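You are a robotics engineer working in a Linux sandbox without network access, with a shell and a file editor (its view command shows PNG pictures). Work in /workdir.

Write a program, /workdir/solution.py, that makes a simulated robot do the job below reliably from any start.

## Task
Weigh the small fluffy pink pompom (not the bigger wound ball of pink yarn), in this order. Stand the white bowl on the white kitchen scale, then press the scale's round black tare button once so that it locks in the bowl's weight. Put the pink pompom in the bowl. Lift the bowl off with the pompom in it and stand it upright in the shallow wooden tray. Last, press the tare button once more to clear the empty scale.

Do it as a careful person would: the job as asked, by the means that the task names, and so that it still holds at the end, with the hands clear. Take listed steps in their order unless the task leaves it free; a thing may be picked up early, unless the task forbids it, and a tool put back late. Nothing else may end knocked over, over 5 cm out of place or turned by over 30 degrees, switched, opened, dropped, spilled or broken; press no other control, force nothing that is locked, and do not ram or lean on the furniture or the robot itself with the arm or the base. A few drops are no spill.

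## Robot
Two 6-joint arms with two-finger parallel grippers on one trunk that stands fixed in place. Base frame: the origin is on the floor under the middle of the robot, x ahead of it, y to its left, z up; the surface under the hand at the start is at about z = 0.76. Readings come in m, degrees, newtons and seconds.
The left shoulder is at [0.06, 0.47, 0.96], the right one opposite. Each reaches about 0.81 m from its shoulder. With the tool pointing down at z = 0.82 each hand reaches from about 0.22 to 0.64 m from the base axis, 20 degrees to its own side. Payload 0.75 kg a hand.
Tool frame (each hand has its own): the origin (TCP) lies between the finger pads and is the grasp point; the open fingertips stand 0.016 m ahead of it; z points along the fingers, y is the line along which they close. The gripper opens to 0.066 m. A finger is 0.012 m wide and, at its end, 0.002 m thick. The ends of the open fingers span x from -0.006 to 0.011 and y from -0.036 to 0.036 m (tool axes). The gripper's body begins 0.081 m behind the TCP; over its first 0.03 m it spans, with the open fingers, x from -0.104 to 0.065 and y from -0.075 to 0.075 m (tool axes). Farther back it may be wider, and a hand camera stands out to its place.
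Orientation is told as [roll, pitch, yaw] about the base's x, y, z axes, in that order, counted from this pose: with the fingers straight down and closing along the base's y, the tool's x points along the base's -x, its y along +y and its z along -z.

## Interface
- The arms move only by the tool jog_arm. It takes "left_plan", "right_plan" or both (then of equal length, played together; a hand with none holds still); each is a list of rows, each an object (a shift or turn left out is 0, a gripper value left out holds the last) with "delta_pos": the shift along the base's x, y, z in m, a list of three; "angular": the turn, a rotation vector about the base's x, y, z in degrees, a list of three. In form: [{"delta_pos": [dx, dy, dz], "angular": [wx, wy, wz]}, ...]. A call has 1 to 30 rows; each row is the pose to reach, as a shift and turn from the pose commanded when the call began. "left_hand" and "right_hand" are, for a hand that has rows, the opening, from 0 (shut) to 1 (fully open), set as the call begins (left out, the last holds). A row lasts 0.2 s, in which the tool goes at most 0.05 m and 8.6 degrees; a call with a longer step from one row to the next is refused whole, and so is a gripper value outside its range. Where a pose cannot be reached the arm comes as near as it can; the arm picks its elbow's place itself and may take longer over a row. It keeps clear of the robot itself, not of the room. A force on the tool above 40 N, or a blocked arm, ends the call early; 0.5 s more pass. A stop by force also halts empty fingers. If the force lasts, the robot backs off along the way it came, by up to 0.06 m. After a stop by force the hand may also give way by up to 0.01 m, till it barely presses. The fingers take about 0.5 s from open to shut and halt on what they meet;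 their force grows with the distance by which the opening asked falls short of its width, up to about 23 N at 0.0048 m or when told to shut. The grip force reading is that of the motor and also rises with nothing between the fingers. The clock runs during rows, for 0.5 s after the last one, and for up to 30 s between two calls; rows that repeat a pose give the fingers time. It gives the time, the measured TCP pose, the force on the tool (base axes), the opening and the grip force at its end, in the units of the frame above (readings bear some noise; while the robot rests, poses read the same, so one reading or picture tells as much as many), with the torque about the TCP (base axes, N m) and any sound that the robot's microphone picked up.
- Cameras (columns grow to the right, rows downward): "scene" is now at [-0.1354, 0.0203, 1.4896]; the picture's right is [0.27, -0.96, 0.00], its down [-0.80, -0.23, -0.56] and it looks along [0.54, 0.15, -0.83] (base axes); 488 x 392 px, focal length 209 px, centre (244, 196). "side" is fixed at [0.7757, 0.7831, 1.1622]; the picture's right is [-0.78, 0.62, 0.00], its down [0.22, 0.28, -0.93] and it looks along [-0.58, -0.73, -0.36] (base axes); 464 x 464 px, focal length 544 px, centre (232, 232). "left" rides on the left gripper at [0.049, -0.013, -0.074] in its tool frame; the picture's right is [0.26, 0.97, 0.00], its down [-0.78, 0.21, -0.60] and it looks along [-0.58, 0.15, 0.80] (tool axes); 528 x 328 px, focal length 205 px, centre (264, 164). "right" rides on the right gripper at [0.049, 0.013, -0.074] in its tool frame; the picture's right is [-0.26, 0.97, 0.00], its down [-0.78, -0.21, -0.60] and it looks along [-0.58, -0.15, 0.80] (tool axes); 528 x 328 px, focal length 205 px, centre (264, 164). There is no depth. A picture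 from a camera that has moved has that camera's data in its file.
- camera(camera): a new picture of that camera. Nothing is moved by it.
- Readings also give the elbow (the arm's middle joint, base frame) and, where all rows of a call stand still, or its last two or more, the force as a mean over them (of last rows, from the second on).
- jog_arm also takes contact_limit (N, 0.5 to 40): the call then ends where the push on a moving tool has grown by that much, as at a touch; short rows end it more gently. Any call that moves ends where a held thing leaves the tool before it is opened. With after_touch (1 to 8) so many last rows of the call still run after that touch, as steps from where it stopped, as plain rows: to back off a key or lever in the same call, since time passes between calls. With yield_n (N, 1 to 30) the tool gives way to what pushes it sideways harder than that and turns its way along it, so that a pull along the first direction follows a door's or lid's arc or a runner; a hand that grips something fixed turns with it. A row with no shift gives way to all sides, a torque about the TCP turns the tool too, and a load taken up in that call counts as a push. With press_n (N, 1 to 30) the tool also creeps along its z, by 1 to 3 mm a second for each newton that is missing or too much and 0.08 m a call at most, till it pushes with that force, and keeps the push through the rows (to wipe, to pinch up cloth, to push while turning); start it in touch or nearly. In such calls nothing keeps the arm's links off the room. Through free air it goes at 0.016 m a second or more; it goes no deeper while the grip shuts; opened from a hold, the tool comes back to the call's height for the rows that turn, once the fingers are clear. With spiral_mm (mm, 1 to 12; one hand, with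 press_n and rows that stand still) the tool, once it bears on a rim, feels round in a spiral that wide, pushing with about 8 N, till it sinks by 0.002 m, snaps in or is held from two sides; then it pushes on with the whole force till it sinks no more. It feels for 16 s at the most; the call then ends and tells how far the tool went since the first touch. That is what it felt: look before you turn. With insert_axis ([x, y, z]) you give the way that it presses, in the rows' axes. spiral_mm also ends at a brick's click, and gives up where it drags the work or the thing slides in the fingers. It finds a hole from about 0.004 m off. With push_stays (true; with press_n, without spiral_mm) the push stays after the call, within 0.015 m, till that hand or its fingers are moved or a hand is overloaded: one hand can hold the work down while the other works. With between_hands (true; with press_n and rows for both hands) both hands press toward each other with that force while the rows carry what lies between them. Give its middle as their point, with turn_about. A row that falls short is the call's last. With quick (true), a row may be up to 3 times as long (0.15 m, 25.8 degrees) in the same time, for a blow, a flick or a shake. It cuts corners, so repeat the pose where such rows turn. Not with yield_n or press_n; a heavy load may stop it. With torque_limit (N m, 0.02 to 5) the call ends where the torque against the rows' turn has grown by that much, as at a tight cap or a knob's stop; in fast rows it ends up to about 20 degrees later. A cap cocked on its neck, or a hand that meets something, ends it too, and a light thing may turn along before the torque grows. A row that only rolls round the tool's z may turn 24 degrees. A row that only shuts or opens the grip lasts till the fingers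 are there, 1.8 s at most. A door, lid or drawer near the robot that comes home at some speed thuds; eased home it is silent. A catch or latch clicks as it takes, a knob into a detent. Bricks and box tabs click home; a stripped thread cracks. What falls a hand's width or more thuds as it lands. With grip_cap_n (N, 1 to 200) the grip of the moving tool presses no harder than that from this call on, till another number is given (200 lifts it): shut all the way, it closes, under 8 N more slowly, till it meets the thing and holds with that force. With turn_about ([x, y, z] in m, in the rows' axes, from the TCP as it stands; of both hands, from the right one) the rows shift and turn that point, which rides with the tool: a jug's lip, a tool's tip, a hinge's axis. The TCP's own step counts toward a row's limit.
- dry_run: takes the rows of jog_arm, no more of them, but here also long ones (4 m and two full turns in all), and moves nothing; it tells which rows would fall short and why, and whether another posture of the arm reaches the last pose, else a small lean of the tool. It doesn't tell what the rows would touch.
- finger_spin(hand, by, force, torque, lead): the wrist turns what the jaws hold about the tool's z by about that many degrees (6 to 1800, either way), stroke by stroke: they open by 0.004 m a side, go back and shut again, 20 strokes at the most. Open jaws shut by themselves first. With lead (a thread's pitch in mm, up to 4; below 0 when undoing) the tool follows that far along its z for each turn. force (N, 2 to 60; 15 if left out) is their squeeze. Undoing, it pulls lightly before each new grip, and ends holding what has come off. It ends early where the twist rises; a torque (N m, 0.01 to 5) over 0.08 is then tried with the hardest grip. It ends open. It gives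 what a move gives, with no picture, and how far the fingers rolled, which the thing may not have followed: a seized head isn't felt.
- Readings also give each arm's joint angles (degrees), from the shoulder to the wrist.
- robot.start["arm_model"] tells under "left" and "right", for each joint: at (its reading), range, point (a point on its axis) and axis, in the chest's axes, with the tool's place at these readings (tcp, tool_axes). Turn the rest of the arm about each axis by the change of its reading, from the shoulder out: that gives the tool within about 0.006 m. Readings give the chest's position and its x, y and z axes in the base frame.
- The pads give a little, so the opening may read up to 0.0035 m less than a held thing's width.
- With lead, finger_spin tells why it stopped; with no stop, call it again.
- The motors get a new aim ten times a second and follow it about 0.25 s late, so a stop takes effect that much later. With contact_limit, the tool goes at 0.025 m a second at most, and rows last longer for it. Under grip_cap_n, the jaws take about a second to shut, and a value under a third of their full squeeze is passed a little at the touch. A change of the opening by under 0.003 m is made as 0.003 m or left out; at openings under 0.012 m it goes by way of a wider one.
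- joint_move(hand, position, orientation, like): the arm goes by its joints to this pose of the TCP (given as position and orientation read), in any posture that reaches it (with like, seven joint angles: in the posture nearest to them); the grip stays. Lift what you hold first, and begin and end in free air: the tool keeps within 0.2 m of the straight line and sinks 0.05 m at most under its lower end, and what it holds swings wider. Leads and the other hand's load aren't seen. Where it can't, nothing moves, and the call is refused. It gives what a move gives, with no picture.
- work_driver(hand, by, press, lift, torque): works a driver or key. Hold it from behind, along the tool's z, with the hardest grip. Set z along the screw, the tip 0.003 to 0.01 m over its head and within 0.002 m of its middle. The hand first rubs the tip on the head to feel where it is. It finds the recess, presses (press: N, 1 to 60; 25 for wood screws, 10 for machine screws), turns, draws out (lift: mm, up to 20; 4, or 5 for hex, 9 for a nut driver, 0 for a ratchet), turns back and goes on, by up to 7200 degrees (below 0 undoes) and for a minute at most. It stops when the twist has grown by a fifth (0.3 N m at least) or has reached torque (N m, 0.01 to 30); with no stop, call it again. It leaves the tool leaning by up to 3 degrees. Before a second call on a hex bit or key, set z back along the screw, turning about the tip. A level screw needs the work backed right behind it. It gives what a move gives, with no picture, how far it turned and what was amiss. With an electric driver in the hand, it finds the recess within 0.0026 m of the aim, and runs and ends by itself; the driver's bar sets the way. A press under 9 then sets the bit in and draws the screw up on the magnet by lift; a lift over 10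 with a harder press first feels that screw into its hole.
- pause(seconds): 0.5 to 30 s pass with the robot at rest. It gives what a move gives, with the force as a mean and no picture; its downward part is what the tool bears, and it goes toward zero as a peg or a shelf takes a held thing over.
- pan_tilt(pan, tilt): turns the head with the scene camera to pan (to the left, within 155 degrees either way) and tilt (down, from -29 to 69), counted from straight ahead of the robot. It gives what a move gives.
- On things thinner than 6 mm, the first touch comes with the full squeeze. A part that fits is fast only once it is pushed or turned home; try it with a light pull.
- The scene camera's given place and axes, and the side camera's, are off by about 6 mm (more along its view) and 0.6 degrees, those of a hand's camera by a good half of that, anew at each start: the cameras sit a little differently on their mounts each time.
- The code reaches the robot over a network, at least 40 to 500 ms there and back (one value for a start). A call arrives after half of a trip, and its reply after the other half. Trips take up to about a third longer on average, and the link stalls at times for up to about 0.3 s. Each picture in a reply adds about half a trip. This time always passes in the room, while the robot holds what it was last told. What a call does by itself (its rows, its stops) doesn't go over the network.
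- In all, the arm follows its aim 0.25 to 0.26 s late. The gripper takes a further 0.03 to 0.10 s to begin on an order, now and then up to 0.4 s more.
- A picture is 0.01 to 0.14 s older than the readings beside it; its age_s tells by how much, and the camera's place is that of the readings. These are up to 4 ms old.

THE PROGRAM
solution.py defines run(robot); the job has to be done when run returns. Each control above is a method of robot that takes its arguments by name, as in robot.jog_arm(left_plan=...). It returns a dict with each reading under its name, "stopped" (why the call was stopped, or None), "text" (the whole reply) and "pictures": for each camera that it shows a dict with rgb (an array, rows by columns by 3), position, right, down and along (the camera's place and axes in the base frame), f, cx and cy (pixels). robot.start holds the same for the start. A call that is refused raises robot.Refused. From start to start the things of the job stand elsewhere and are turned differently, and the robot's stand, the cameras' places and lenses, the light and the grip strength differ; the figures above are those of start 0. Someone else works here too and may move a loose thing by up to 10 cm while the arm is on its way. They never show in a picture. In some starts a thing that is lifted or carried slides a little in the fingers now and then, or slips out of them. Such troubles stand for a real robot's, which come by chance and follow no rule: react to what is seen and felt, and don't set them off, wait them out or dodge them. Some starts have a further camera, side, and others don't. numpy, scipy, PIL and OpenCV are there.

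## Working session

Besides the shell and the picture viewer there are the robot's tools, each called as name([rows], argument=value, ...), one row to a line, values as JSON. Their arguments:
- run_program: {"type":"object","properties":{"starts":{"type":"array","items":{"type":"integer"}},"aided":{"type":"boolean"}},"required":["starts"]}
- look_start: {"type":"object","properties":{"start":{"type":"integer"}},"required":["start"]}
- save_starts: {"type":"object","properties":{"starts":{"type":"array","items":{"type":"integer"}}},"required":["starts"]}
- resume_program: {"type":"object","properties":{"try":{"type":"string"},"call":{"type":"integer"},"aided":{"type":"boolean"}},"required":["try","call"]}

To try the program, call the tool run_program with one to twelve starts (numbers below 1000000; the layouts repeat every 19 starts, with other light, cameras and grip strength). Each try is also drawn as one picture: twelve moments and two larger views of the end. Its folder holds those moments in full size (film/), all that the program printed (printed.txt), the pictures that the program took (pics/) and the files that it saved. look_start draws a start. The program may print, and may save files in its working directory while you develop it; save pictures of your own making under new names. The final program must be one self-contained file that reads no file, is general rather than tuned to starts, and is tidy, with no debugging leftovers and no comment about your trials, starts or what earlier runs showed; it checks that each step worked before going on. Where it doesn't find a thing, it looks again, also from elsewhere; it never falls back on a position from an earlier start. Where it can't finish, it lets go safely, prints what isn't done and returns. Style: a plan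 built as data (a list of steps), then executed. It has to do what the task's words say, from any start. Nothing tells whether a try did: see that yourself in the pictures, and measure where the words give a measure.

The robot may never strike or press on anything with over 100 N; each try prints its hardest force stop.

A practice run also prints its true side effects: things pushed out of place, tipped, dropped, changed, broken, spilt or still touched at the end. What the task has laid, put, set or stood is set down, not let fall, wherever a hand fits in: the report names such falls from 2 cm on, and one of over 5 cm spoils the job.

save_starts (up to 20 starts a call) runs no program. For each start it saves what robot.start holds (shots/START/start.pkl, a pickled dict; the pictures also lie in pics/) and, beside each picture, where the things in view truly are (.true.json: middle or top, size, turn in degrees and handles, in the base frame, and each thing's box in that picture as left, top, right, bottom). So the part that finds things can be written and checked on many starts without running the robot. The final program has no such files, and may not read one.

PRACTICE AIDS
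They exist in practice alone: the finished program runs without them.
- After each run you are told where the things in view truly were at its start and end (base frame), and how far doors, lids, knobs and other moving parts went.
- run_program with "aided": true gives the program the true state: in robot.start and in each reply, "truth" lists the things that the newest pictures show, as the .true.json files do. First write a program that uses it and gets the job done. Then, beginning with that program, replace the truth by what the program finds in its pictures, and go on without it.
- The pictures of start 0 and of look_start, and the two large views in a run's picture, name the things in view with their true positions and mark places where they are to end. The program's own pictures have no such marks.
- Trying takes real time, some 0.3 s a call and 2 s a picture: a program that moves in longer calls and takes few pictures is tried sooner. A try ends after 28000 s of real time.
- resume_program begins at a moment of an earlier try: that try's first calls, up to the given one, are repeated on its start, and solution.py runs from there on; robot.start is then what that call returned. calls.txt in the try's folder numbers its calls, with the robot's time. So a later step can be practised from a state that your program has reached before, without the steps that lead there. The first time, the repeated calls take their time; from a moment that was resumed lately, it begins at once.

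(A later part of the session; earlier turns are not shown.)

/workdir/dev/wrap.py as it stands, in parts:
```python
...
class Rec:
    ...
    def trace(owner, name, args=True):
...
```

```bash
cd /workdir && cat > dev/tr.sh <<'E'
# usage: tr.sh run pattern nlines
grep -A$3 -m1 "$2" /workdir/runs/$1/trace.txt | grep -v "DRY\|search tray\|search scale =" | sed -E "s/\{[^}]*\} //; s/, \('wood.*//; s/\[ +/[/g; s/  +/ /g; s/, None//" | cut -c1-150
E
bash dev/tr.sh 012_start10 FAULT 92
```

```text
 ## FAULT
70 t86 l d [16 -125 -5] [-15 -13 0] -> [0.4413, 0.0223, 0.9077] F [-13.6, 16.2, -0.7] w 0.0104 5 ('B', [0.454, 0.001, 0.812], 0) 
71 t88 l d [0 0 0] [0 0 0] -> [0.4412, 0.0213, 0.9072] F [6.3, -8.3, 3.8] w 0.0392 0 
72 t92 l d [0 0 0] [0 0 0] -> [0.4415, 0.0221, 0.9071] F [-8.0, 9.1, -2.9] w 0.0 2 
 !! SETBACK the pompom has left the fingers
73 t95 l d [-142 398 143] [9 20 44] -> [0.3052, 0.4118, 1.0536] F [12.3, -4.2, 3.3] w 0.0661 0 
75 PIC scene [('cere', [0.454, 0.001, 0.812], 0), ('pomp', [0.429, -0.005, 0.807])
 search bowl = S([0.4559 -0.0033 0.7862] yaw-1 tilt0 slant[0. 0.] s0.89 v1.00)
 search pompom = S([0.4639 -0.0084 0.76 ] yaw0 tilt0 slant[0. 0.] s0.69 v1.00)
 seated bowl scale = True
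 choose right = P([0.4419 -0.0081 0.809 ] [11. -9. -1.])
 choose right = P([0.4635 -0.0033 0.813 ] [1. -14. 45.])
78 t100 r d [117 380 -121] [9 -8 0] -> [0.4192, -0.0413, 0.945] F [-12.3, -15.0, -3.6] w 0.0661 0 
79 t101 r d [1 7 0] [0 1 0] -> [0.4209, -0.0326, 0.9447] F [-13.0, -17.3, -3.9] w 0.0661 0 
80 PIC right [('cere', [0.454, 0.001, 0.812], 0), ('pomp', [0.429, -0.005, 0.807])
 search pompom = S([0.4383 0.0012 0.786 ] yaw0 tilt0 slant[0. 0.] s0.98 v1.00)
81 t103 r d [8 23 -78] [0 0 0] -> [0.4271, -0.0109, 0.8681] F [-11.4, -14.3, 0.9] w 0.0661 0 
82 PIC right [('cere', [0.454, 0.001, 0.812], 0), ('pomp', [0.429, -0.005, 0.807])
 search pompom = S([0.4304 0.0032 0.786 ] yaw0 tilt0 slant[0. 0.] s0.98 v1.00)
83 t105 r d [4 14 -58] [0 0 0] -> [0.4315, 0.0042, 0.8162] F [-11.0, -15.4, 6.2] w 0.0658 0 
84 t106 r d [-1 -1 -7] [0 0 0] -> [0.4328, 0.0069, 0.8119] F [4.5, 4.9, 7.9] w 0.0658 0 
85 t107 r d [-2 -4 -3] [-1 1 0] -> [0.4316, 0.0053, 0.8112] F [-2.8, -5.7, 7.0] w 0.0655 0 
86 PIC right [('cere', [0.448, -0.009, 0.815], 6), ('pomp', [0.423, -0.013, 0.808])
 search pompom = S([0.42 -0.0045 0.786 ] yaw0 tilt0 slant[0. 0.] s0.99 v1.00)
87 t108 r d [-12 -9 -2] [-1 0 0] -> [0.4222, -0.0029, 0.8097] F [14.5, 16.0, 11.2] w 0.0644 0 
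88 PIC right [('cere', [0.437, -0.017, 0.816], 6), ('pomp', [0.413, -0.022, 0.808])
 search pompom = S([0.409 -0.0127 0.786 ] yaw0 tilt0 slant[0. 0.] s0.99 v1.00)
89 t110 r d [-13 -10 0] [0 0 0] -> [0.4095, -0.0129, 0.809] F [14.1, 16.3, 11.1] w 0.0647 0 
90 PIC right [('cere', [0.424, -0.027, 0.815], 6), ('pomp', [0.4, -0.032, 0.808])
 search pompom = S([0.3961 -0.0226 0.786 ] yaw0 tilt0 slant[0. 0.] s0.98 v1.00)
 !! SETBACK the fingers don't get round the pompom
91 t111 r d [-18 -22 117] [0 0 0] -> [0.3854, -0.0418, 0.8955] F [8.0, 10.3, -4.2] w 0.0661 0 
92 t114 r d [-85 -378 155] [-7 7 0] -> [0.3001, -0.4147, 1.0681] F [1.7, 1.4, -7.6] w 0.0661 0 
94 PIC scene [('cere', [0.413, -0.04, 0.812], 0), ('pomp', [0.389, -0.045, 0.807])
 search bowl = S([0.4377 -0.048 0.765 ] yaw-0 tilt7 slant[0. 0.] s0.77 v1.00)
 search pompom = S([0.4194 -0.0515 0.76 ] yaw0 tilt0 slant[0. 0.] s0.73 v1.00)
 seated bowl scale = False
 choose right = P([0.4427 -0.0717 0.829 ] [19. 0. -10.])
 choose right = P([0.4193 -0.1176 0.8281] [20. -6. -1.])
97 t119 r d [107 260 -137] [18 -7 0] -> [0.4047, -0.1619, 0.9331] F [-10.2, -8.2, 1.1] w 0.0459 0 
98 t120 r d [2 7 -2] [1 1 0] -> [0.4091, -0.1544, 0.9312] F [-11.6, -9.1, -2.8] w 0.0459 0 
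99 PIC right [('cere', [0.413, -0.04, 0.812], 0), ('pomp', [0.389, -0.045, 0.807])
 search bowl = S([0.4261 -0.0346 0.7751] yaw-0 tilt7 slant[-1. 1.] s0.82 v0.46)
100 t121 r d [0 14 -3] [-1 2 1] -> [0.4084, -0.1385, 0.9292] F [-10.8, -9.4, -2.2] w 0.0459 0 
101 t122 r d [5 15 -53] [1 -1 0] -> [0.415, -0.1204, 0.8808] F [2.4, 0.5, 6.3] w 0.0459 0 
102 t123 r d [-2 -3 -5] [0 0 0] -> [0.4119, -0.1229, 0.8731] F [3.7, 3.3, 4.1] w 0.0459 0 
103 PIC right [('cere', [0.413, -0.04, 0.812], 0), ('pomp', [0.389, -0.045, 0.807])
 search bowl = S([0.4228 -0.0338 0.7751] yaw-0 tilt7 slant[-1. 3.] s0.77 v0.40)
104 t126 r d [4 19 -47] [-1 3 0] -> [0.4138, -0.109, 0.823] F [-10.4, -10.6, 3.0] w 0.0459 0 
105 t127 r d [2 5 2] [0 0 0] -> [0.4166, -0.1045, 0.824] F [-11.4, -10.0, 1.6] w 0.0459 0 
106 PIC right [('cere', [0.413, -0.04, 0.812], 0), ('pomp', [0.389, -0.045, 0.807])
 search bowl = S([0.418 -0.0324 0.7734] yaw-0 tilt7 slant[-0. 1.] s0.88 v0.24)
107 t129 r d [0 0 0] [0 0 0] -> [0.4168, -0.1044, 0.8241] F [-9.5, -8.5, 2.1] w 0.0098 33 ('B', [0.413, -0.041, 0.812], 0) 
108 t131 r d [0 0 77] [0 0 0] -> [0.4135, -0.1066, 0.8755] F [0.6, 0.2, -13.1] w 0.0098 33 ('B', [0.407, -0.043, 0.862], 3) 
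109 t132 r d [3 2 25] [2 -2 0] -> [0.4186, -0.1022, 0.9001] F [0.0, 1.9, -12.4] w 0.0098 33 ('B', [0.413, -0.038, 0.888], 1) 
110 t133 r d [4 -2 2] [-1 6 0] -> [0.4236, -0.1029, 0.9241] F [-14.6, -11.1, -5.2] w 0.0098 33 ('B', [0.416, -0.038, 0.916], 5) 
111 t134 r d [-1 -1 -22] [-2 2 0] -> [0.4222, -0.1042, 0.9026] F [-10.8, -7.9, -1.7] w 0.0098 33 ('B', [0.414, -0.039, 0.894], 7) 
112 PIC right [('cere', [0.414, -0.039, 0.894], 7), ('pomp', [0.39, -0.046, 0.891])
 droop right = 0.0
113 t136 r d [10 23 -1] [0 0 -4] -> [0.4316, -0.0826, 0.8991] F [-15.0, -13.9, -4.5] w 0.0098 33 ('B', [0.429, -0.018, 0.889], 7) 
114 t137 r d [10 24 3] [0 0 -4] -> [0.4425, -0.0593, 0.9013] F [-15.9, -15.2, -4.9] w 0.0098 33 ('B', [0.444, 0.005, 0.891], 7) 
115 PIC right [('cere', [0.445, 0.005, 0.891], 7), ('pomp', [0.421, 0.0, 0.888])
 droop right = 0.0
116 PIC scene [('cere', [0.445, 0.005, 0.891], 7), ('pomp', [0.421, 0.0, 0.888])
 search bowl = S([0.4639 0.0045 0.849 ] yaw0 tilt0 slant[0. 0.] s0.91 v0.92)
 seat_from scale = [-0.0038 -0.0084 -0. ]
117 t140 r d [-4 -8 -68] [0 0 0] -> [0.4388, -0.0646, 0.8372] F [1.1, 1.7, 2.2] w 0.0098 33 ('B', [0.442, 0.0, 0.826], 6) 
118 t144 r d [0 0 0] [0 0 0] -> [0.4402, -0.0639, 0.8251] F [-0.8, -2.7, 5.2] w 0.0098 33 ('B', [0.444, 0.0, 0.815], 6) 
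 lower right = 0.0036
119 t146 r d [0 0 0] [0 0 0] -> [0.4398, -0.064, 0.8243] F [1.4, 1.7, 5.1] w 0.0459 0 
120 t148 r d [-1 -33 100] [0 0 0] -> [0.4343, -0.0982, 0.901] F [-1.2, 0.0, -8.0] w 0.0459 0 
121 t150 r d [-134 -322 149] [-17 -3 10] -> [0.3097, -0.4157, 1.0721] F [10.6, 2.9, 4.7] w 0.0658 0 
123 PIC scene [('cere', [0.439, 0.003, 0.812], 0), ('pomp', [0.417, -0.003, 0.806])
 search bowl = S([0.4626 0.0021 0.7676] yaw-0 tilt6 slant[0. 0.] s0.79 v1.00)
 search pompom = S([0.4486 -0.0058 0.76 ] yaw0 tilt0 slant[0. 0.] s0.69 v1.00)
 seated bowl scale = True
 choose left = P([0.4269 -0.0055 0.8093] [-13. -5. 16.])
 choose left = P([0.4493 0.0016 0.8132] [6. -13. -76.])
126 t156 l d [101 -391 -108] [-12 -6 15] -> [0.4014, 0.0302, 0.9453] F [-13.3, 18.3, -4.9] w 0.0661 0 
127 t157 l d [5 -9 0] [-1 0 0] -> [0.4082, 0.0208, 0.9453] F [-14.6, 19.1, -6.2] w 0.0661 0 
```

```bash
cd /workdir && bash dev/tr.sh 012_start6 FAULT 52; echo; bash dev/tr.sh 012_start8 FAULT 16
```

```text
 ## FAULT
111 t133 l d [-11 32 -2] [0 0 3] -> [0.3437, 0.2788, 0.8624] F [11.7, -8.6, -8.3] w 0.0087 33 ('B', [0.392, 0.233, 0.846], 3) 
112 t135 l d [0 0 0] [0 0 0] -> [0.3446, 0.2783, 0.8653] F [6.7, -4.6, -5.6] w 0.0397 0 
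113 t136 l d [0 0 0] [0 0 0] -> [0.3443, 0.2786, 0.8664] F [2.9, -3.6, -2.6] w 0.0035 33 
114 PIC left [('cere', [0.402, 0.232, 0.824], 1), ('pomp', [0.413, 0.237, 0.818])
 droop left = 0.0132
115 t138 l d [0 0 13] [0 0 0] -> [0.3415, 0.2809, 0.873] F [0.8, -0.6, -14.3] w 0.0038 32 
116 t139 l d [3 -3 7] [-1 -1 0] -> [0.3437, 0.2794, 0.879] F [2.1, -0.8, -13.4] w 0.0041 33 ('B', [0.398, 0.236, 0.828], 8) 
117 t140 l d [-12 30 -5] [0 1 2] -> [0.3347, 0.3051, 0.8795] F [11.8, -9.1, -5.5] w 0.0041 33 ('B', [0.391, 0.264, 0.828], 9) 
118 PIC left [('cere', [0.391, 0.264, 0.828], 9), ('pomp', [0.401, 0.269, 0.82])
 droop left = 0.0224
119 t141 l d [0 0 9] [0 0 0] -> [0.3317, 0.3068, 0.8854] F [0.3, -1.9, -14.8] w 0.0043 33 ('B', [0.384, 0.267, 0.828], 13) 
120 t142 l d [3 -2 3] [0 0 0] -> [0.3347, 0.3058, 0.8889] F [-0.1, -0.6, -13.9] w 0.0049 32 ('B', [0.382, 0.271, 0.823], 22) 
121 t144 l d [-14 35 -6] [1 1 3] -> [0.3247, 0.3373, 0.8905] F [-5.1, 1.1, -1.5] w 0.0 26 ['stopped in row 3 (left hand): the held thing left the tool
 !! SETBACK the bowl has left the fingers
122 t146 l d [-25 83 160] [16 10 -43] -> [0.3032, 0.4176, 1.044] F [-0.1, -1.2, -8.5] w 0.0658 0 
124 PIC scene [('cere', [0.358, 0.304, 0.798], 0), ('pomp', [0.363, 0.317, 0.792])
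 search bowl = S([0.3558 0.3003 0.7748] yaw-0 tilt0 slant[0. 0.] s0.96 v1.00)
 search pompom = S([0.3757 0.3229 0.76 ] yaw0 tilt0 slant[0. 0.] s0.96 v1.00)
 seated pompom bowl = True
 choose left = P([0.3259 0.371 0.815 ] [-19. 0. 45.])
 choose left = P([0.3505 0.374 0.815 ] [-19. -0. 11.])
127 t149 l d [40 -9 -125] [-18 -3 11] -> [0.3421, 0.4101, 0.9306] F [0.7, 0.1, 6.7] w 0.0458 0 
128 t150 l d [1 -1 -12] [-1 1 0] -> [0.3433, 0.4089, 0.9169] F [-1.1, -1.0, 6.1] w 0.0458 0 
129 PIC left [('cere', [0.358, 0.304, 0.798], 0), ('pomp', [0.363, 0.317, 0.792])
 search bowl = S([0.3392 0.3056 0.7593] yaw0 tilt0 slant[5. -1.] s1.00 v0.51)
130 t152 l d [-27 -9 0] [5 -1 0] -> [0.3174, 0.4008, 0.9114] F [12.1, 0.8, -0.5] w 0.0458 0 
131 t152 l d [-1 -1 5] [0 -1 0] -> [0.3167, 0.4002, 0.9163] F [11.1, -0.9, -3.8] w 0.0458 0 
132 t154 l d [5 -8 -54] [-5 1 0] -> [0.3211, 0.3906, 0.8707] F [1.5, -0.8, 6.6] w 0.0458 0 
133 t154 l d [0 1 -8] [-1 1 0] -> [0.3212, 0.3911, 0.8613] F [2.1, -0.1, 7.8] w 0.0458 0 
134 PIC left [('cere', [0.358, 0.304, 0.798], 0), ('pomp', [0.363, 0.317, 0.792])
 search bowl = S([0.3388 0.3003 0.7593] yaw0 tilt0 slant[4. -1.] s1.00 v0.43)
135 t157 l d [3 -22 -51] [4 -1 0] -> [0.3247, 0.3705, 0.8098] F [0.8, 0.9, 5.6] w 0.0458 0 
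136 PIC left [('cere', [0.358, 0.304, 0.798], 0), ('pomp', [0.363, 0.317, 0.792])
 search bowl = S([0.3412 0.2966 0.7613] yaw0 tilt0 slant[3. -2.] s0.75 v0.26)
137 t160 l d [0 0 0] [0 0 0] -> [0.3259, 0.3697, 0.8096] F [-1.0, 0.6, 8.2] w 0.0093 33 ('B', [0.354, 0.307, 0.799], 2) 
138 t162 l d [0 0 46] [0 0 0] -> [0.3171, 0.372, 0.843] F [-0.1, -1.5, -15.7] w 0.0087 33 ('B', [0.342, 0.307, 0.826], 4) 
139 t163 l d [9 -2 13] [-1 -2 1] -> [0.3266, 0.3698, 0.8553] F [0.3, -0.9, -14.6] w 0.0087 33 ('B', [0.353, 0.306, 0.84], 3) 
140 PIC left [('cere', [0.353, 0.306, 0.84], 3), ('pomp', [0.359, 0.32, 0.834])
 droop left = 0.0012
141 t165 l d [-26 -3 2] [0 0 33] -> [0.3051, 0.3669, 0.8612] F [12.7, -4.2, -7.4] w 0.0087 32 ('B', [0.36, 0.326, 0.841], 5) 
142 t166 l d [-4 0 -4] [-1 0 0] -> [0.3008, 0.3664, 0.8574] F [12.3, -6.7, -7.4] w 0.0087 33 ('B', [0.356, 0.326, 0.838], 5) 
143 PIC left [('cere', [0.356, 0.326, 0.838], 5), ('pomp', [0.352, 0.341, 0.833])
 droop left = 0.0008
144 PIC scene [('cere', [0.356, 0.326, 0.838], 5), ('pomp', [0.352, 0.341, 0.833])
 search bowl = S([0.3579 0.3218 0.8122] yaw-0 tilt0 slant[0. 0.] s0.79 v0.99)
 seat_from tray = [0.0157 -0.0007 -0. ]
145 PIC left [('cere', [0.356, 0.326, 0.838], 5), ('pomp', [0.352, 0.341, 0.832])

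 ## FAULT
41 t41 r d [5 23 1] [0 0 0] -> [0.4046, -0.2374, 0.8646] F [-12.4, -6.8, -0.3] w 0.0092 33 ('B', [0.409, -0.164, 0.845], 7) 
42 t43 r d [0 0 0] [0 0 0] -> [0.4076, -0.2354, 0.8671] F [-10.5, -5.8, -0.8] w 0.0392 0 
43 t44 r d [0 0 0] [0 0 0] -> [0.4079, -0.2351, 0.8673] F [-3.6, -3.0, 1.5] w 0.0 24 
 !! SETBACK the bowl has left the fingers
44 t46 r d [-8 -24 57] [0 0 0] -> [0.3971, -0.2574, 0.9137] F [1.2, 2.6, -7.5] w 0.0 24 
45 t48 r d [-97 -163 136] [-23 3 17] -> [0.3052, -0.4173, 1.0571] F [-0.2, 1.1, -7.9] w 0.066 0 
47 PIC scene [('cere', [0.412, -0.167, 0.794], 0), ('pomp', [0.424, 0.147, 0.78])
 search bowl = S([0.4006 -0.1635 0.7699] yaw-0 tilt0 slant[0. 0.] s0.89 v1.00)
 search pompom = S([0.421 0.1519 0.76 ] yaw0 tilt0 slant[0. 0.] s0.95 v1.00)
 choose right = P([0.4244 -0.0622 0.829 ] [19. 0. -19.])
 choose right = P([0.3975 -0.235 0.811 ] [19. -0. -9.])
50 t52 r d [87 147 -142] [17 -2 -9] -> [0.388, -0.2762, 0.9198] F [-12.0, -6.3, -0.1] w 0.0458 0 
```

```bash
cd /workdir && wc -l src/*.py && cat src/a_head.py src/b_things.py src/c_view.py
```

```text
  137 src/a_head.py
  106 src/b_things.py
  132 src/c_view.py
  103 src/d_fit.py
  151 src/e_hand.py
  105 src/f_table.py
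  236 src/g_steps.py
  970 total
"""Weigh the pink pompom: bowl on the scale, tare, pompom in, bowl to the tray, tare.

The things are found by fitting their outlines to the edges in a picture. The
scene camera tells roughly where they stand; the hand cameras then measure them
against the fingers, because the arms' own readings are too coarse for that.
All lengths are in metres, all angles in degrees.
"""
from dataclasses import dataclass, field, replace
from itertools import pairwise, product

import cv2
import numpy as np
from scipy.ndimage import map_coordinates
from scipy.spatial.transform import Rotation

TABLE = 0.76
UP = np.array([0.0, 0.0, 1.0])
FINGERS_DOWN = np.diag([-1.0, 1.0, -1.0])
FULL_OPENING = 0.066
ARM, WRIST = 0.606, 0.2                             # shoulder to wrist when stretched; wrist to TCP
RIM_OPENING, POMPOM_RELEASE = 0.046, 0.050
FULL_GRIP, SOFT_GRIP = 200, 5                       # newtons at most
CARRY_PACE, SLOW_PACE = 0.015, 0.008                # for each row of 0.2 s
STRETCH = 0.035                                     # of a carry, between checks of the grip
FINGERTIP = np.array([0.003, 0.0, 0.016])           # tool frame


# ------------------------------------------------------------------ geometry

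def turn(vector):
    """Matrix of a rotation vector."""
    return Rotation.from_rotvec(np.array(vector, float), degrees=True).as_matrix()


def turn_vector(matrix):
    return Rotation.from_matrix(matrix).as_rotvec(degrees=True)


def heading(angle):
    """Level unit vectors at these angles from the base's x."""
    angle = np.radians(angle)
    return np.stack([np.cos(angle), np.sin(angle), 0 * angle], axis=-1)


def bearing(vector):
    return float(np.degrees(np.arctan2(vector[1], vector[0])))


def length(vector):
    return float(np.linalg.norm(vector))


def unit(vectors):
    return vectors / (np.linalg.norm(vectors, axis=-1, keepdims=True) + 1e-12)


def angle_between(a, b):
    return float(np.degrees(np.arccos(np.clip(unit(a) @ unit(b), -1, 1))))


def leaning(yaw, lean, toward):
    """Tool axes with the fingers down, turned by yaw, their tips swung toward a bearing."""
    return turn(lean * heading(toward - 90)) @ turn(yaw * UP) @ FINGERS_DOWN


def level_gap(a, b):
    return length((a - b)[:2])


def ring(centre, radius, count):
    """Points and tangents of a level circle, anticlockwise."""
    angles = np.arange(count) * 360 / count
    return np.add(centre, radius * heading(angles)), heading(angles + 90)


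def frame(centre, size, count, corner=0.0):
    """Points and tangents of a level rectangle with round corners, anticlockwise."""
    points, tangents = [], []
    for side in range(4):
        out, along = heading(90.0 * side), heading(90.0 * side + 90)
        depth, span = size[side % 2] / 2, size[1 - side % 2] / 2 - corner
        steps = max(2, round(count * span / sum(size)))
        for share in (np.arange(steps) + 0.5) / steps * 2 - 1:
            points.append(depth * out + share * span * along)
            tangents.append(along)
        for angle in (90.0 * side + 22, 90.0 * side + 68) if corner else ():
            points.append((depth - corner) * out + span * along + corner * heading(angle))
            tangents.append(heading(angle + 90))
    return np.add(centre, points), np.array(tangents)


def inverted(edge):
    return edge[0], -edge[1]


def joined(*edges):
    return tuple(np.concatenate(part) for part in zip(*edges))


def box_distance(points, size, height):
    """Distance of points from an upright box that stands on the origin."""
    beyond = np.abs(points - [0, 0, height / 2]) - np.array([*size, height]) / 2
    return np.linalg.norm(np.maximum(beyond, 0), axis=1) + np.minimum(beyond.max(axis=1), 0)




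@dataclass
class Pose:
    position: np.ndarray
    axes: np.ndarray = field(default_factory=lambda: np.eye(3))

    def place(self, points):
        return np.asarray(points) @ self.axes.T + self.position

    def local(self, points):
        return (np.asarray(points) - self.position) @ self.axes

    def shifted(self, shift):
        return replace(self, position=self.position + shift)

    def backed(self, distance):
        return self.shifted(-distance * self.axes[:, 2])

    def turned(self, matrix, pivot):
        return Pose(matrix @ (self.position - pivot) + pivot, matrix @ self.axes)

    def __matmul__(self, inner):
        return Pose(self.place(inner.position), self.axes @ inner.axes)

    @property
    def inverse(self):
        return Pose(self.local(np.zeros(3)), self.axes.T)

    @property
    def tilt(self):
        return angle_between(self.axes[:, 2], UP)


# ---------------------------------------------------------------- the things
# Each has its origin in the middle of its underside. Its edges are points with
# tangents that have the brighter side on their left, seen from above. Its seat is
# where another thing is to stand on it, give or take the play.

class Scale:
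    name = "scale"
    size, height = (0.22, 0.17), 0.018
    yaws, least_score = range(0, 360, 6), 0.72
    seat, play, top = np.array([0.022, 0.0, height]), (0.025, 0.025), size
    button = np.array([-0.086, -0.055, height + 0.003])
    display = np.array([-0.086, 0.0, height])
    edges = joined(frame([0, 0, height - 0.001], size, 56, corner=0.02),
                   inverted(frame(display, (0.024, 0.060), 18)),
                   inverted(ring(button - 0.001 * UP, 0.009, 10)))
    hull = edges[0]

    def distance(self, points):
        return box_distance(points, self.size, self.height)


class Panel:
    """The scale's end with the display and the button, which the bowl leaves free."""
    name = "scale's button"
    height = Scale.height
    yaws, least_score = Scale.yaws, 0.65
    edges = tuple(part[Scale.edges[0][:, 0] < -0.03] for part in Scale.edges)


class Tray:
    name = "tray"
    size, height = (0.26, 0.17), 0.03
    yaws, least_score = range(0, 180, 4), 0.68
    seat, play, top = np.array([0.0, 0.0, 0.004]), (0.055, 0.016), (0.244, 0.154)
    edges = joined(frame([0, 0, height], size, 56), inverted(frame([0, 0, height], top, 40)))
    hull = edges[0]

    def distance(self, points):
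        hollow = box_distance(points - self.seat, self.top, 1.0)
        return np.maximum(box_distance(points, self.size, self.height), -hollow)


class Bowl:
    name = "bowl"
    height = 0.068
    yaws, least_score = (0,), 0.55
    seat, play, top = np.array([0.0, 0.0, 0.008]), (0.048, 0.048), (0.096, 0.096)
    profile = ((0.075, 0.066), (0.0735, 0.057), (0.0705, 0.047), (0.066, 0.037),
               (0.059, 0.027), (0.049, 0.017), (0.032, 0.0))                # radius, height
    edges = ring([0, 0, 0.0665], 0.075, 72)
    hull = np.concatenate([ring([0, 0, z], radius, 36)[0] for radius, z in profile])

    def silhouette(self, eye):
        """The edges as seen from close by, where the wall may show beyond the rim."""
        out, (radii, heights) = heading(np.arange(0, 360, 5.0)), np.array(self.profile).T
        outermost = ((radii - (out @ eye)[:, None]) / (eye[2] - heights)).argmax(axis=1)
        return radii[outermost, None] * out + heights[outermost, None] * UP, self.edges[1]

    def distance(self, points):
        return np.linalg.norm(points[:, None] - self.hull, axis=2).min(axis=1)


class Pompom:
    name = "pompom"
    radius, fluff = 0.02, 0.0225
    height = radius                                 # of its middle, by which it is located
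    hull = ring([0, 0, height], radius, 8)[0]

    def distance(self, points):
        return np.linalg.norm(points - self.radius * UP, axis=1) - self.radius


SCALE, PANEL, TRAY, BOWL, POMPOM = Scale(), Panel(), Tray(), Bowl(), Pompom()


def finger_edges(width):
    """Outline of the open fingers as the hand's camera sees it, in the tool frame."""
    edges = []
    for side in (1, -1):
        top, inner = np.array([[0.0083, side * width / 2, 0.016], [-0.0017, side * width / 2, 0.016]])
        for start, way, span, sense in ((top, [0.205, side * 0.43, -1], 0.028, side),
                                        (inner, [-0.345, side * 0.091, -1], 0.04, -side),
                                        (inner, [1, 0, 0], 0.008, side)):
            points = start + np.linspace(0.002, span, 10)[:, None] * way
            edges.append((points, np.tile(sense * unit(np.array(way, float)), (10, 1))))
    return joined(*edges)


def finger_sections(width, side):
    """Corners of one finger's cross sections from its tip back, in the tool frame."""
    sections = ((0.016, (-0.002, 0.0085), 0.002), (-0.014, (-0.013, 0.0145), 0.014),
                (-0.028, (-0.018, 0.02), 0.022), (-0.044, (-0.023, 0.023), 0.028),
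                (-0.068, (-0.03, 0.023), 0.031))
    return np.array([[(x, side * (width / 2 + y), z) for x, y in product(xs, (0, thickness))]
                     for z, xs, thickness in sections])


def gripper_points(width):
    """Points on the fingers, the gripper's body and the camera, in the tool frame."""
    fingers = [np.linspace(near, far, 3).reshape(-1, 3) for side in (1, -1)
               for near, far in pairwise(finger_sections(width, side))]
    body = product(np.linspace(-0.104, 0.065, 7), np.linspace(-0.075, 0.075, 6), [-0.081])
    camera = product([0.03, 0.07], [-0.03, 0.0, 0.03], [-0.07])
    return np.concatenate([*fingers, list(body), list(camera)])
# ------------------------------------------------------------------ pictures

class View:
    """A picture, its camera, and which of its pixels the robot leaves free."""

    def __init__(self, picture):
        self.rgb = np.asarray(picture["rgb"], np.float32)
        self.camera = Pose(np.array(picture["position"], float),
                           np.array([picture[k] for k in ("right", "down", "along")], float).T)
        self.focal = picture["f"]
        self.middle = np.array([picture["cx"], picture["cy"]]) - 0.5
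        self.free = np.ones(self.rgb.shape[:2], np.uint8)
        self.pivot = None                           # the TCP, where the camera rides on a hand
        self.shade = np.log(cv2.GaussianBlur(self.rgb @ np.float32([0.1, 0.3, 0.6]), (0, 0), 0.8) + 20)
        self.slope = np.gradient(self.shade)[::-1]

    def project(self, points):
        seen = self.camera.local(points)
        return self.middle + self.focal * seen[..., :2] / np.maximum(seen[..., 2:], 0.005)

    def rays(self, pixels):
        across = (np.asarray(pixels) - self.middle) / self.focal
        return unit(np.concatenate([across, np.ones_like(across[..., :1])], -1) @ self.camera.axes.T)

    def at_height(self, ray, height):
        return self.camera.position + ray * (height - self.camera.position[2]) / min(ray[2], -1e-3)

    def normals(self, points, tangents):
        """Unit vectors in the picture that point across edges, to their brighter side."""
        along = unit(self.project(points + 1e-4 * tangents) - self.project(points))
        return np.stack([along[:, 1], -along[:, 0]], axis=1)

    def hide(self, points, margin=3):
        """Mark the convex hull of these points as covered."""
        pixels = np.clip(self.project(points), -5000, 5000).astype(np.int32)
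        hull = cv2.convexHull(pixels)
        cv2.fillConvexPoly(self.free, hull, 0)
        cv2.polylines(self.free, [hull], True, 0, 2 * margin)

    def hide_dark(self):
        """Mark as covered what is large and much darker than the table: the arms."""
        grid = np.array(list(product(np.linspace(0.25, 0.6, 12), np.linspace(-0.5, 0.5, 30), [TABLE])))
        table = np.percentile(self.sample(self.shade, self.project(grid)), 40)
        dark = cv2.morphologyEx((self.shade < table - 0.35).astype(np.uint8), cv2.MORPH_OPEN, np.ones((5, 5)))
        self.free[cv2.dilate(dark, np.ones((5, 5))) > 0] = 0

    def shows(self, pixels):
        column, row = np.moveaxis(np.round(pixels).astype(int), -1, 0)
        rows, columns = self.free.shape
        inside = (column > 1) & (column < columns - 2) & (row > 1) & (row < rows - 2)
        return inside & (self.free[row.clip(0, rows - 1), column.clip(0, columns - 1)] > 0)

    @staticmethod
    def sample(image, pixels):
        return map_coordinates(image, [pixels[..., 1], pixels[..., 0]], order=1, mode="nearest")

    def edges_near(self, points, tangents, reach):
        """For each outline point the picture's matching edge within reach (pixels).

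        Returns the edges' pixels, the normals, and weights from 0 (none) to 1 (clear).
        """
        pixels, normals = self.project(points), self.normals(points, tangents)
        steps = np.linspace(-reach - 0.5, reach + 0.5, 2 * round(3 * reach) + 5)
        probes = pixels[:, None] + steps[:, None] * normals[:, None]
        slope = np.stack([self.sample(part, probes) for part in self.slope], axis=-1)
        rise = (slope * normals[:, None]).sum(axis=-1)
        peak = (rise > np.roll(rise, 1, 1)) & (rise >= np.roll(rise, -1, 1)) & self.shows(probes)
        peak &= rise > 0.88 * np.linalg.norm(slope, axis=-1)
        peak[:, [0, -1]] = False
        merit = np.sqrt(np.abs(rise)) * peak * np.exp(-0.5 * (steps / reach) ** 2)
        best = np.arange(len(points)), merit.argmax(axis=1)
        return probes[best], normals, np.clip(rise[best] / 0.035, 0, 1) * peak[best]


def align(view, outline, values, expected, spread, reaches):
    """Vary values until outline(values) lies on the picture's edges.

    Each value is held to what is expected by its spread. Returns the values, the
    share of the visible outline that lies on edges, and the share that is visible.
    """
    values, spread = np.array(values, float), np.array(spread, float)
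    for reach in reaches:
        targets, normals, weights = view.edges_near(*outline(values), reach)

        def misses(trial):
            return ((view.project(outline(trial)[0]) - targets) * normals).sum(axis=1)

        miss = misses(values)
        slopes = np.stack([misses(values + 0.01 * step) - miss for step in np.diag(spread)], 1) / 0.01
        step, noise = np.zeros(len(values)), 0.7 + 0.35 * reach
        for _ in range(4):
            trust = weights / (1 + ((miss + slopes @ step) / (0.6 * noise)) ** 2) / noise ** 2
            step = -np.linalg.solve(slopes.T * trust @ slopes + np.eye(len(values)),
                                    slopes.T * trust @ miss + (values - expected) / spread)
        values += step * spread
    points, tangents = outline(values)
    visible = view.shows(view.project(points))
    weights = view.edges_near(points, tangents, 1.3)[2]
    return values, weights[visible].sum() / max(1, visible.sum()), visible.mean()


def candidates(view, thing, centre, half_size, cell=0.004, count=4):
    """Likely upright poses of a thing whose underside is level with centre."""
    xs, ys = (np.arange(c - h - 0.17, c + h + 0.17, cell) for c, h in zip(centre, half_size))
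    grid = np.stack(np.meshgrid(xs, ys, [centre[2] + thing.height], indexing="ij"), -1)[:, :, 0]
    pixels = view.project(grid)
    shown = view.shows(pixels)
    slope = np.stack(np.gradient(cv2.GaussianBlur(view.sample(view.shade, pixels), (0, 0), 0.7)), -1)
    slope *= shown[..., None] / np.hypot(np.linalg.norm(slope, axis=-1, keepdims=True), 0.05)
    strength = np.linalg.norm(slope, axis=-1)
    answers = []
    for angle in range(0, 360, 15):
        match = np.maximum(slope @ heading(angle)[:2] / (strength + 1e-9), 0) ** 6 * strength
        match = cv2.GaussianBlur(cv2.dilate(match.astype(np.float32), np.ones((3, 3))), (0, 0), 0.8)
        answers.append(np.where(shown, match, 0.3).astype(np.float32))
    border = int(0.17 / cell)
    rows, columns = len(xs) - 2 * border, len(ys) - 2 * border
    scores = np.zeros((len(thing.yaws), rows, columns), np.float32)
    for score, yaw in zip(scores, thing.yaws):
        points, tangents = (part @ turn(yaw * UP).T for part in thing.edges)
        for (row, column), tangent in zip(np.round(points[:, :2] / cell).astype(int) + border, tangents):
            answer = answers[round((bearing(tangent) + 90) / 15) % 24]
            score += answer[row:row + rows, column:column + columns]
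    found, gap = [], max(2, round(0.012 / cell))
    for _ in range(count):
        k, row, column = np.unravel_index(scores.argmax(), scores.shape)
        found.append(Pose(np.array([xs[row + border], ys[column + border], centre[2]]),
                          turn(thing.yaws[k] * UP)))
        scores[max(0, k - 2):k + 3, max(0, row - gap):row + gap + 1, max(0, column - gap):column + gap + 1] = 0
    return found
```

```bash
cd /workdir && cat src/d_fit.py src/e_hand.py
```

```text
@dataclass
class Sighting:
    pose: Pose                  # where the thing stands
    apparent: Pose              # the same, with the error in the hand's tilt left in
    score: float
    visible: float

    @property
    def merit(self):
        return (self.score - 0.5) * self.visible

    @property
    def slant(self):
        return self.apparent.axes @ self.pose.axes.T


def fit(view, thing, guess, spread, tries, tilted=False):
    """The best fit of a thing's outline from several starting points round a guess.

    The spread is that of its level place, height, yaw and slant. The slant is put
    down to the hand that bears the camera, unless the thing may be tilted.
    """
    close_bowl = thing is BOWL and view.pivot is not None
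    points, tangents = BOWL.silhouette(guess.local(view.camera.position)) if close_bowl else thing.edges

    def posed(values):
        pose, slant = Pose(values[:3], turn(values[3] * UP) @ guess.axes), turn([*values[4:], 0])
        if tilted or view.pivot is None:
            return [pose.turned(slant, pose.place(thing.height * UP))] * 2
        return pose, pose.turned(slant, view.pivot)

    def outline(values):
        apparent = posed(values)[1]
        return apparent.place(points), tangents @ apparent.axes.T

    expected, spread = np.array([*guess.position, 0, 0, 0]), np.take(spread, [0, 0, 1, 2, 3, 3])
    scatter = np.random.default_rng(0).normal(size=(tries, 6)) * spread * [0.3, 0.3, 1, 0.3, 1, 1]
    scatter[0] = 0
    reaches = (2, 1.5, 1, 1) if view.pivot is None else (18, 13, 9, 6, 4, 3, 2, 1.5, 1.5)
    results = [align(view, outline, expected + offset, expected, spread, reaches) for offset in scatter]
    return max((Sighting(*posed(values), *quality) for values, *quality in results), key=lambda s: s.merit)


def search(view, thing, centre, half_size, known=None):
    """The best sighting of a thing round centre, or None. A known pose is preferred."""
    if thing is POMPOM:
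        return search_pompom(view, centre, half_size)
    guesses = ([known] if known else []) + candidates(view, thing, centre, half_size)
    spread, tries = ((0.02, 0.006, 10, 0.1), 1) if view.pivot is None else ((0.015, 0.006, 4, 3.5), 6)
    sightings = [fit(view, thing, guess, spread, tries) for guess in guesses]
    best = max(sightings, key=lambda s: s.merit + (0.06 if known and s is sightings[0] else 0))
    if thing is BOWL and best.score < 0.7:
        leaning = max((fit(view, thing, guess, (0.02, 0.01, 1, 14), 12, tilted=True) for guess in guesses),
                      key=lambda s: s.merit)
        if leaning.score > max(0.7, best.score + 0.15):
            best = leaning
    return best if best.score > thing.least_score and best.visible > (0.3 if view.pivot is None else 0.2) else None


def pink_balls(view):
    """Direction and distance of each pink patch, taken as a ball of the pompom's size."""
    red, green, blue = np.log(cv2.GaussianBlur(view.rgb, (0, 0), 1.0) + 8).transpose(2, 0, 1)
    pink = (red - green > 0.4) & (blue - green > 0.12) & (red > blue) & (red > 3.4)
    pink = cv2.morphologyEx(pink.astype(np.uint8), cv2.MORPH_CLOSE, np.ones((3, 3)))
    count, labels = cv2.connectedComponents(pink)
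    balls = []
    for label in range(1, count):
        patch = (labels == label).astype(np.uint8)
        depth = cv2.distanceTransform(patch, cv2.DIST_L2, 5)
        if depth.max() < 1.9:
            continue
        core = (depth > 0.4 * depth.max()).astype(np.uint8)
        without_tail = patch & (cv2.distanceTransform(1 - core, cv2.DIST_L2, 5) <= 0.4 * depth.max() + 1)
        rays = view.rays(np.argwhere(without_tail)[:, ::-1])
        solid_angles = (rays @ view.camera.axes[:, 2]) ** 3 / view.focal ** 2
        balls.append((unit(solid_angles @ rays), POMPOM.fluff / np.sqrt(solid_angles.sum() / np.pi)))
    return balls


def search_pompom(view, centre, half_size):
    """The pink ball round centre that is nearest to the pompom's size, or None."""
    sightings = []
    for ray, distance in pink_balls(view):
        middle = view.at_height(ray, centre[2] + POMPOM.radius)
        size = length(middle - view.camera.position) / distance
        if 0.55 < size < 1.3 and (np.abs(middle - centre)[:2] < half_size).all():
            pose = Pose(middle - POMPOM.radius * UP)
            sightings.append(Sighting(pose, pose, score=1 - abs(size - 1), visible=1.0))
    return max(sightings, key=lambda s: s.score, default=None)


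def text_width(view, scale):
    """How wide the text on the scale's display is, or None where it doesn't show."""
    across, along = np.linspace(-0.008, 0.008, 17), np.linspace(-0.0285, 0.0285, 58)
    grid = np.stack(np.meshgrid(across, along, [0.0], indexing="ij"), -1)[:, :, 0] + SCALE.display
    pixels = view.project(scale.place(grid))
    shade = view.sample(view.shade, pixels)
    darkness = np.percentile(shade, 75) - shade.min(axis=0)
    if not view.shows(pixels).all() or darkness.max() < 0.15:
        return None
    return float(np.ptp(along[darkness > 0.5 * np.percentile(darkness, 90)]))


# ------------------------------------------------------------------ the hands

class Setback(Exception):
    """Something went wrong that a fresh look and another attempt may mend."""


class Hand:
    """One arm with its gripper and camera. Poses are in the arm's own readings."""

    def __init__(self, robot, name):
        self.robot, self.name = robot, name
        self.side = 1 if name == "left" else -1
        self.shoulder = np.array([0.06, 0.47 * self.side, 0.96])
        self.rest = Pose(np.array([0.30, 0.42 * self.side, 1.05]), FINGERS_DOWN)
        self.note(robot.start)
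        self.load = None                            # what the fingers hold
        self.trail = []                             # the way that the load has come
        self.firm_squeeze = 0.0
        view = View(robot.start["pictures"][name])
        self.mount = self.pose.inverse @ view.camera
        self.camera_error = self.calibrate(view)

    def note(self, reply):
        turned = Rotation.from_euler("xyz", reply[f"{self.name}_orientation"], degrees=True)
        self.pose = Pose(np.array(reply[f"{self.name}_position"], float), turned.as_matrix() @ FINGERS_DOWN)
        self.width, self.squeeze = reply[f"{self.name}_width"], reply[f"{self.name}_finger_force"]

    def calibrate(self, view):
        """How far the camera sits from its given place, judged by the fingers in its picture."""
        points, tangents = finger_edges(self.width)
        view.pivot = self.pose.position
        fits = [align(view, lambda error: (self.pose.place(points - error), tangents @ self.pose.axes.T),
                      start, np.zeros(3), [0.003] * 3, (14, 12, 10, 8, 5, 3, 2, 1.5))
                for start in [(0, 0, 0), *product((-0.003, 0.003), repeat=3)]]
        error, score, _ = max(fits, key=lambda result: result[1])
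        return error if score > 0.6 else np.zeros(3)

    def look(self):
        view = View(self.robot.camera(camera=self.name)["pictures"][self.name])
        self.pose = view.camera @ self.mount.inverse
        view.camera = view.camera.shifted(self.pose.axes @ self.camera_error)
        view.pivot = self.pose.position
        for side in (1, -1):
            for near, far in pairwise(finger_sections(self.width, side)):
                view.hide(self.pose.place([*near, *far]))
        if self.load is POMPOM:
            view.hide(self.pose.place(list(product((-0.022, 0.022), (-0.012, 0.012), (-0.02, 0.026)))))
        return view

    def spot(self, thing, guess, slack):
        """Sight a thing within slack of a guess. Returns the sighting and the view."""
        view = self.look()
        sighting = search(view, thing, guess.position, (slack, slack), guess)
        if not sighting or level_gap(sighting.pose.position, guess.position) > slack:
            raise Setback(f"the {thing.name} isn't where it was")
        return sighting, view

    def way_to(self, target):
        return target.position - self.pose.position, turn_vector(target.axes @ self.pose.axes.T)

    def jog(self, target, opening=None, pace=0.03, wait=0, **limits):
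        """One call toward a pose. Returns its reply; only a touch that was asked for may stop it."""
        shift, rotation = self.way_to(target)
        count = int(np.clip(np.ceil(max(length(shift) / pace, length(rotation) / 6)), 1, 30 - wait))
        shares = np.minimum(np.arange(1, count + wait + 1) / count, 1)
        order = {f"{self.name}_plan": [{"delta_pos": (share * shift).tolist(),
                                        "angular": (share * rotation).tolist()} for share in shares]}
        if opening is not None:
            order[f"{self.name}_hand"] = opening / FULL_OPENING
        reply = self.robot.jog_arm(**order, **limits)
        self.note(reply)
        if self.load and self.width < 0.002:
            thing, self.load = self.load, None
            raise Setback(f"the {thing.name} has left the fingers")
        if reply["stopped"] and "as much as was asked" not in reply["stopped"]:
            raise Setback(reply["stopped"])
        return reply

    def grasp(self, thing, force):
        self.load, self.trail = thing, []
        self.jog(self.pose, 0.0, wait=7, grip_cap_n=force)
        if self.width > 0.025:
            raise Setback(f"the fingers haven't closed on the {thing.name}")
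        self.firm_squeeze = 0.7 * self.squeeze

    def tighten(self):
        """Shut the fingers again if their grip has loosened. Returns whether it is firm."""
        for _ in range(5):
            if self.squeeze < self.firm_squeeze:
                self.jog(self.pose, 0.0, wait=3)
        return self.squeeze >= self.firm_squeeze

    def release(self):
        opening, self.load = (RIM_OPENING if self.load is BOWL else POMPOM_RELEASE), None
        self.jog(self.pose, opening, wait=4, grip_cap_n=FULL_GRIP)

    def move(self, target, opening=None, pace=0.03, tolerance=0.004):
        """Go to a pose, making up for what the joints' friction holds back. Returns the miss."""
        if self.load:
            self.trail.append(self.pose)
        made_up = 0.0
        for _ in range(3):
            self.jog(target, opening, pace)
            miss = length(target.position - self.pose.position)
            made_up += miss
            if miss > 0.045:
                raise Setback(f"the {self.name} hand doesn't get where it should")
            if miss < tolerance or made_up > 0.04:
                break
        return miss

    def lower(self, target):
        """Bring the load down to about this pose; the bowl goes on until it bears. Returns the miss."""
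        if self.load is not BOWL:
            return self.move(target, pace=SLOW_PACE)
        self.move(target.shifted(0.008 * UP), pace=SLOW_PACE, tolerance=0.006)
        self.jog(self.pose, wait=20, press_n=4, insert_axis=[0, 0, -1])
        return length(target.position - self.pose.position)

    def put_back(self):
        """Return the load by the way it came and set it down where it was taken."""
        self.jog(self.pose, wait=4)
        trail = self.trail[:]
        for pose in reversed(trail[1:]):
            self.move(pose, pace=CARRY_PACE, tolerance=0.01)
        if trail:
            self.lower(trail[0])
        self.release()

    def park(self):
        """Draw back along the fingers until clear of the things, then go to rest."""
        if self.pose.position[2] < 0.89:
            self.jog(self.pose.backed(0.93 - self.pose.position[2]))
        if length(self.rest.position - self.pose.position) > 0.04:
            self.jog(self.rest, FULL_OPENING, pace=0.04)

    def strain(self, pose):
        """A cost for poses in which the arm is stretched, folded, or its wrist straight or twisted."""
        wrist = pose.backed(WRIST).position - self.shoulder
        stretch, out = length(wrist) / ARM, heading(bearing(wrist))
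        slope = np.arcsin(unit(wrist)[2]) - np.arccos(min(stretch, 1))
        bend = angle_between(np.cos(slope) * out + np.sin(slope) * UP, pose.axes[:, 2])
        return (40 * max(0, stretch - 0.92) + 20 * max(0, 0.3 - stretch) + max(0, 35 - bend) / 10
                + (angle_between(-pose.axes[:, 0], out) / 120) ** 4)

    def reaches(self, *poses):
        rows = [{"delta_pos": shift.tolist(), "angular": rotation.tolist()}
                for shift, rotation in map(self.way_to, poses)]
        return "fall short" not in self.robot.dry_run(**{f"{self.name}_plan": rows})["text"]
```

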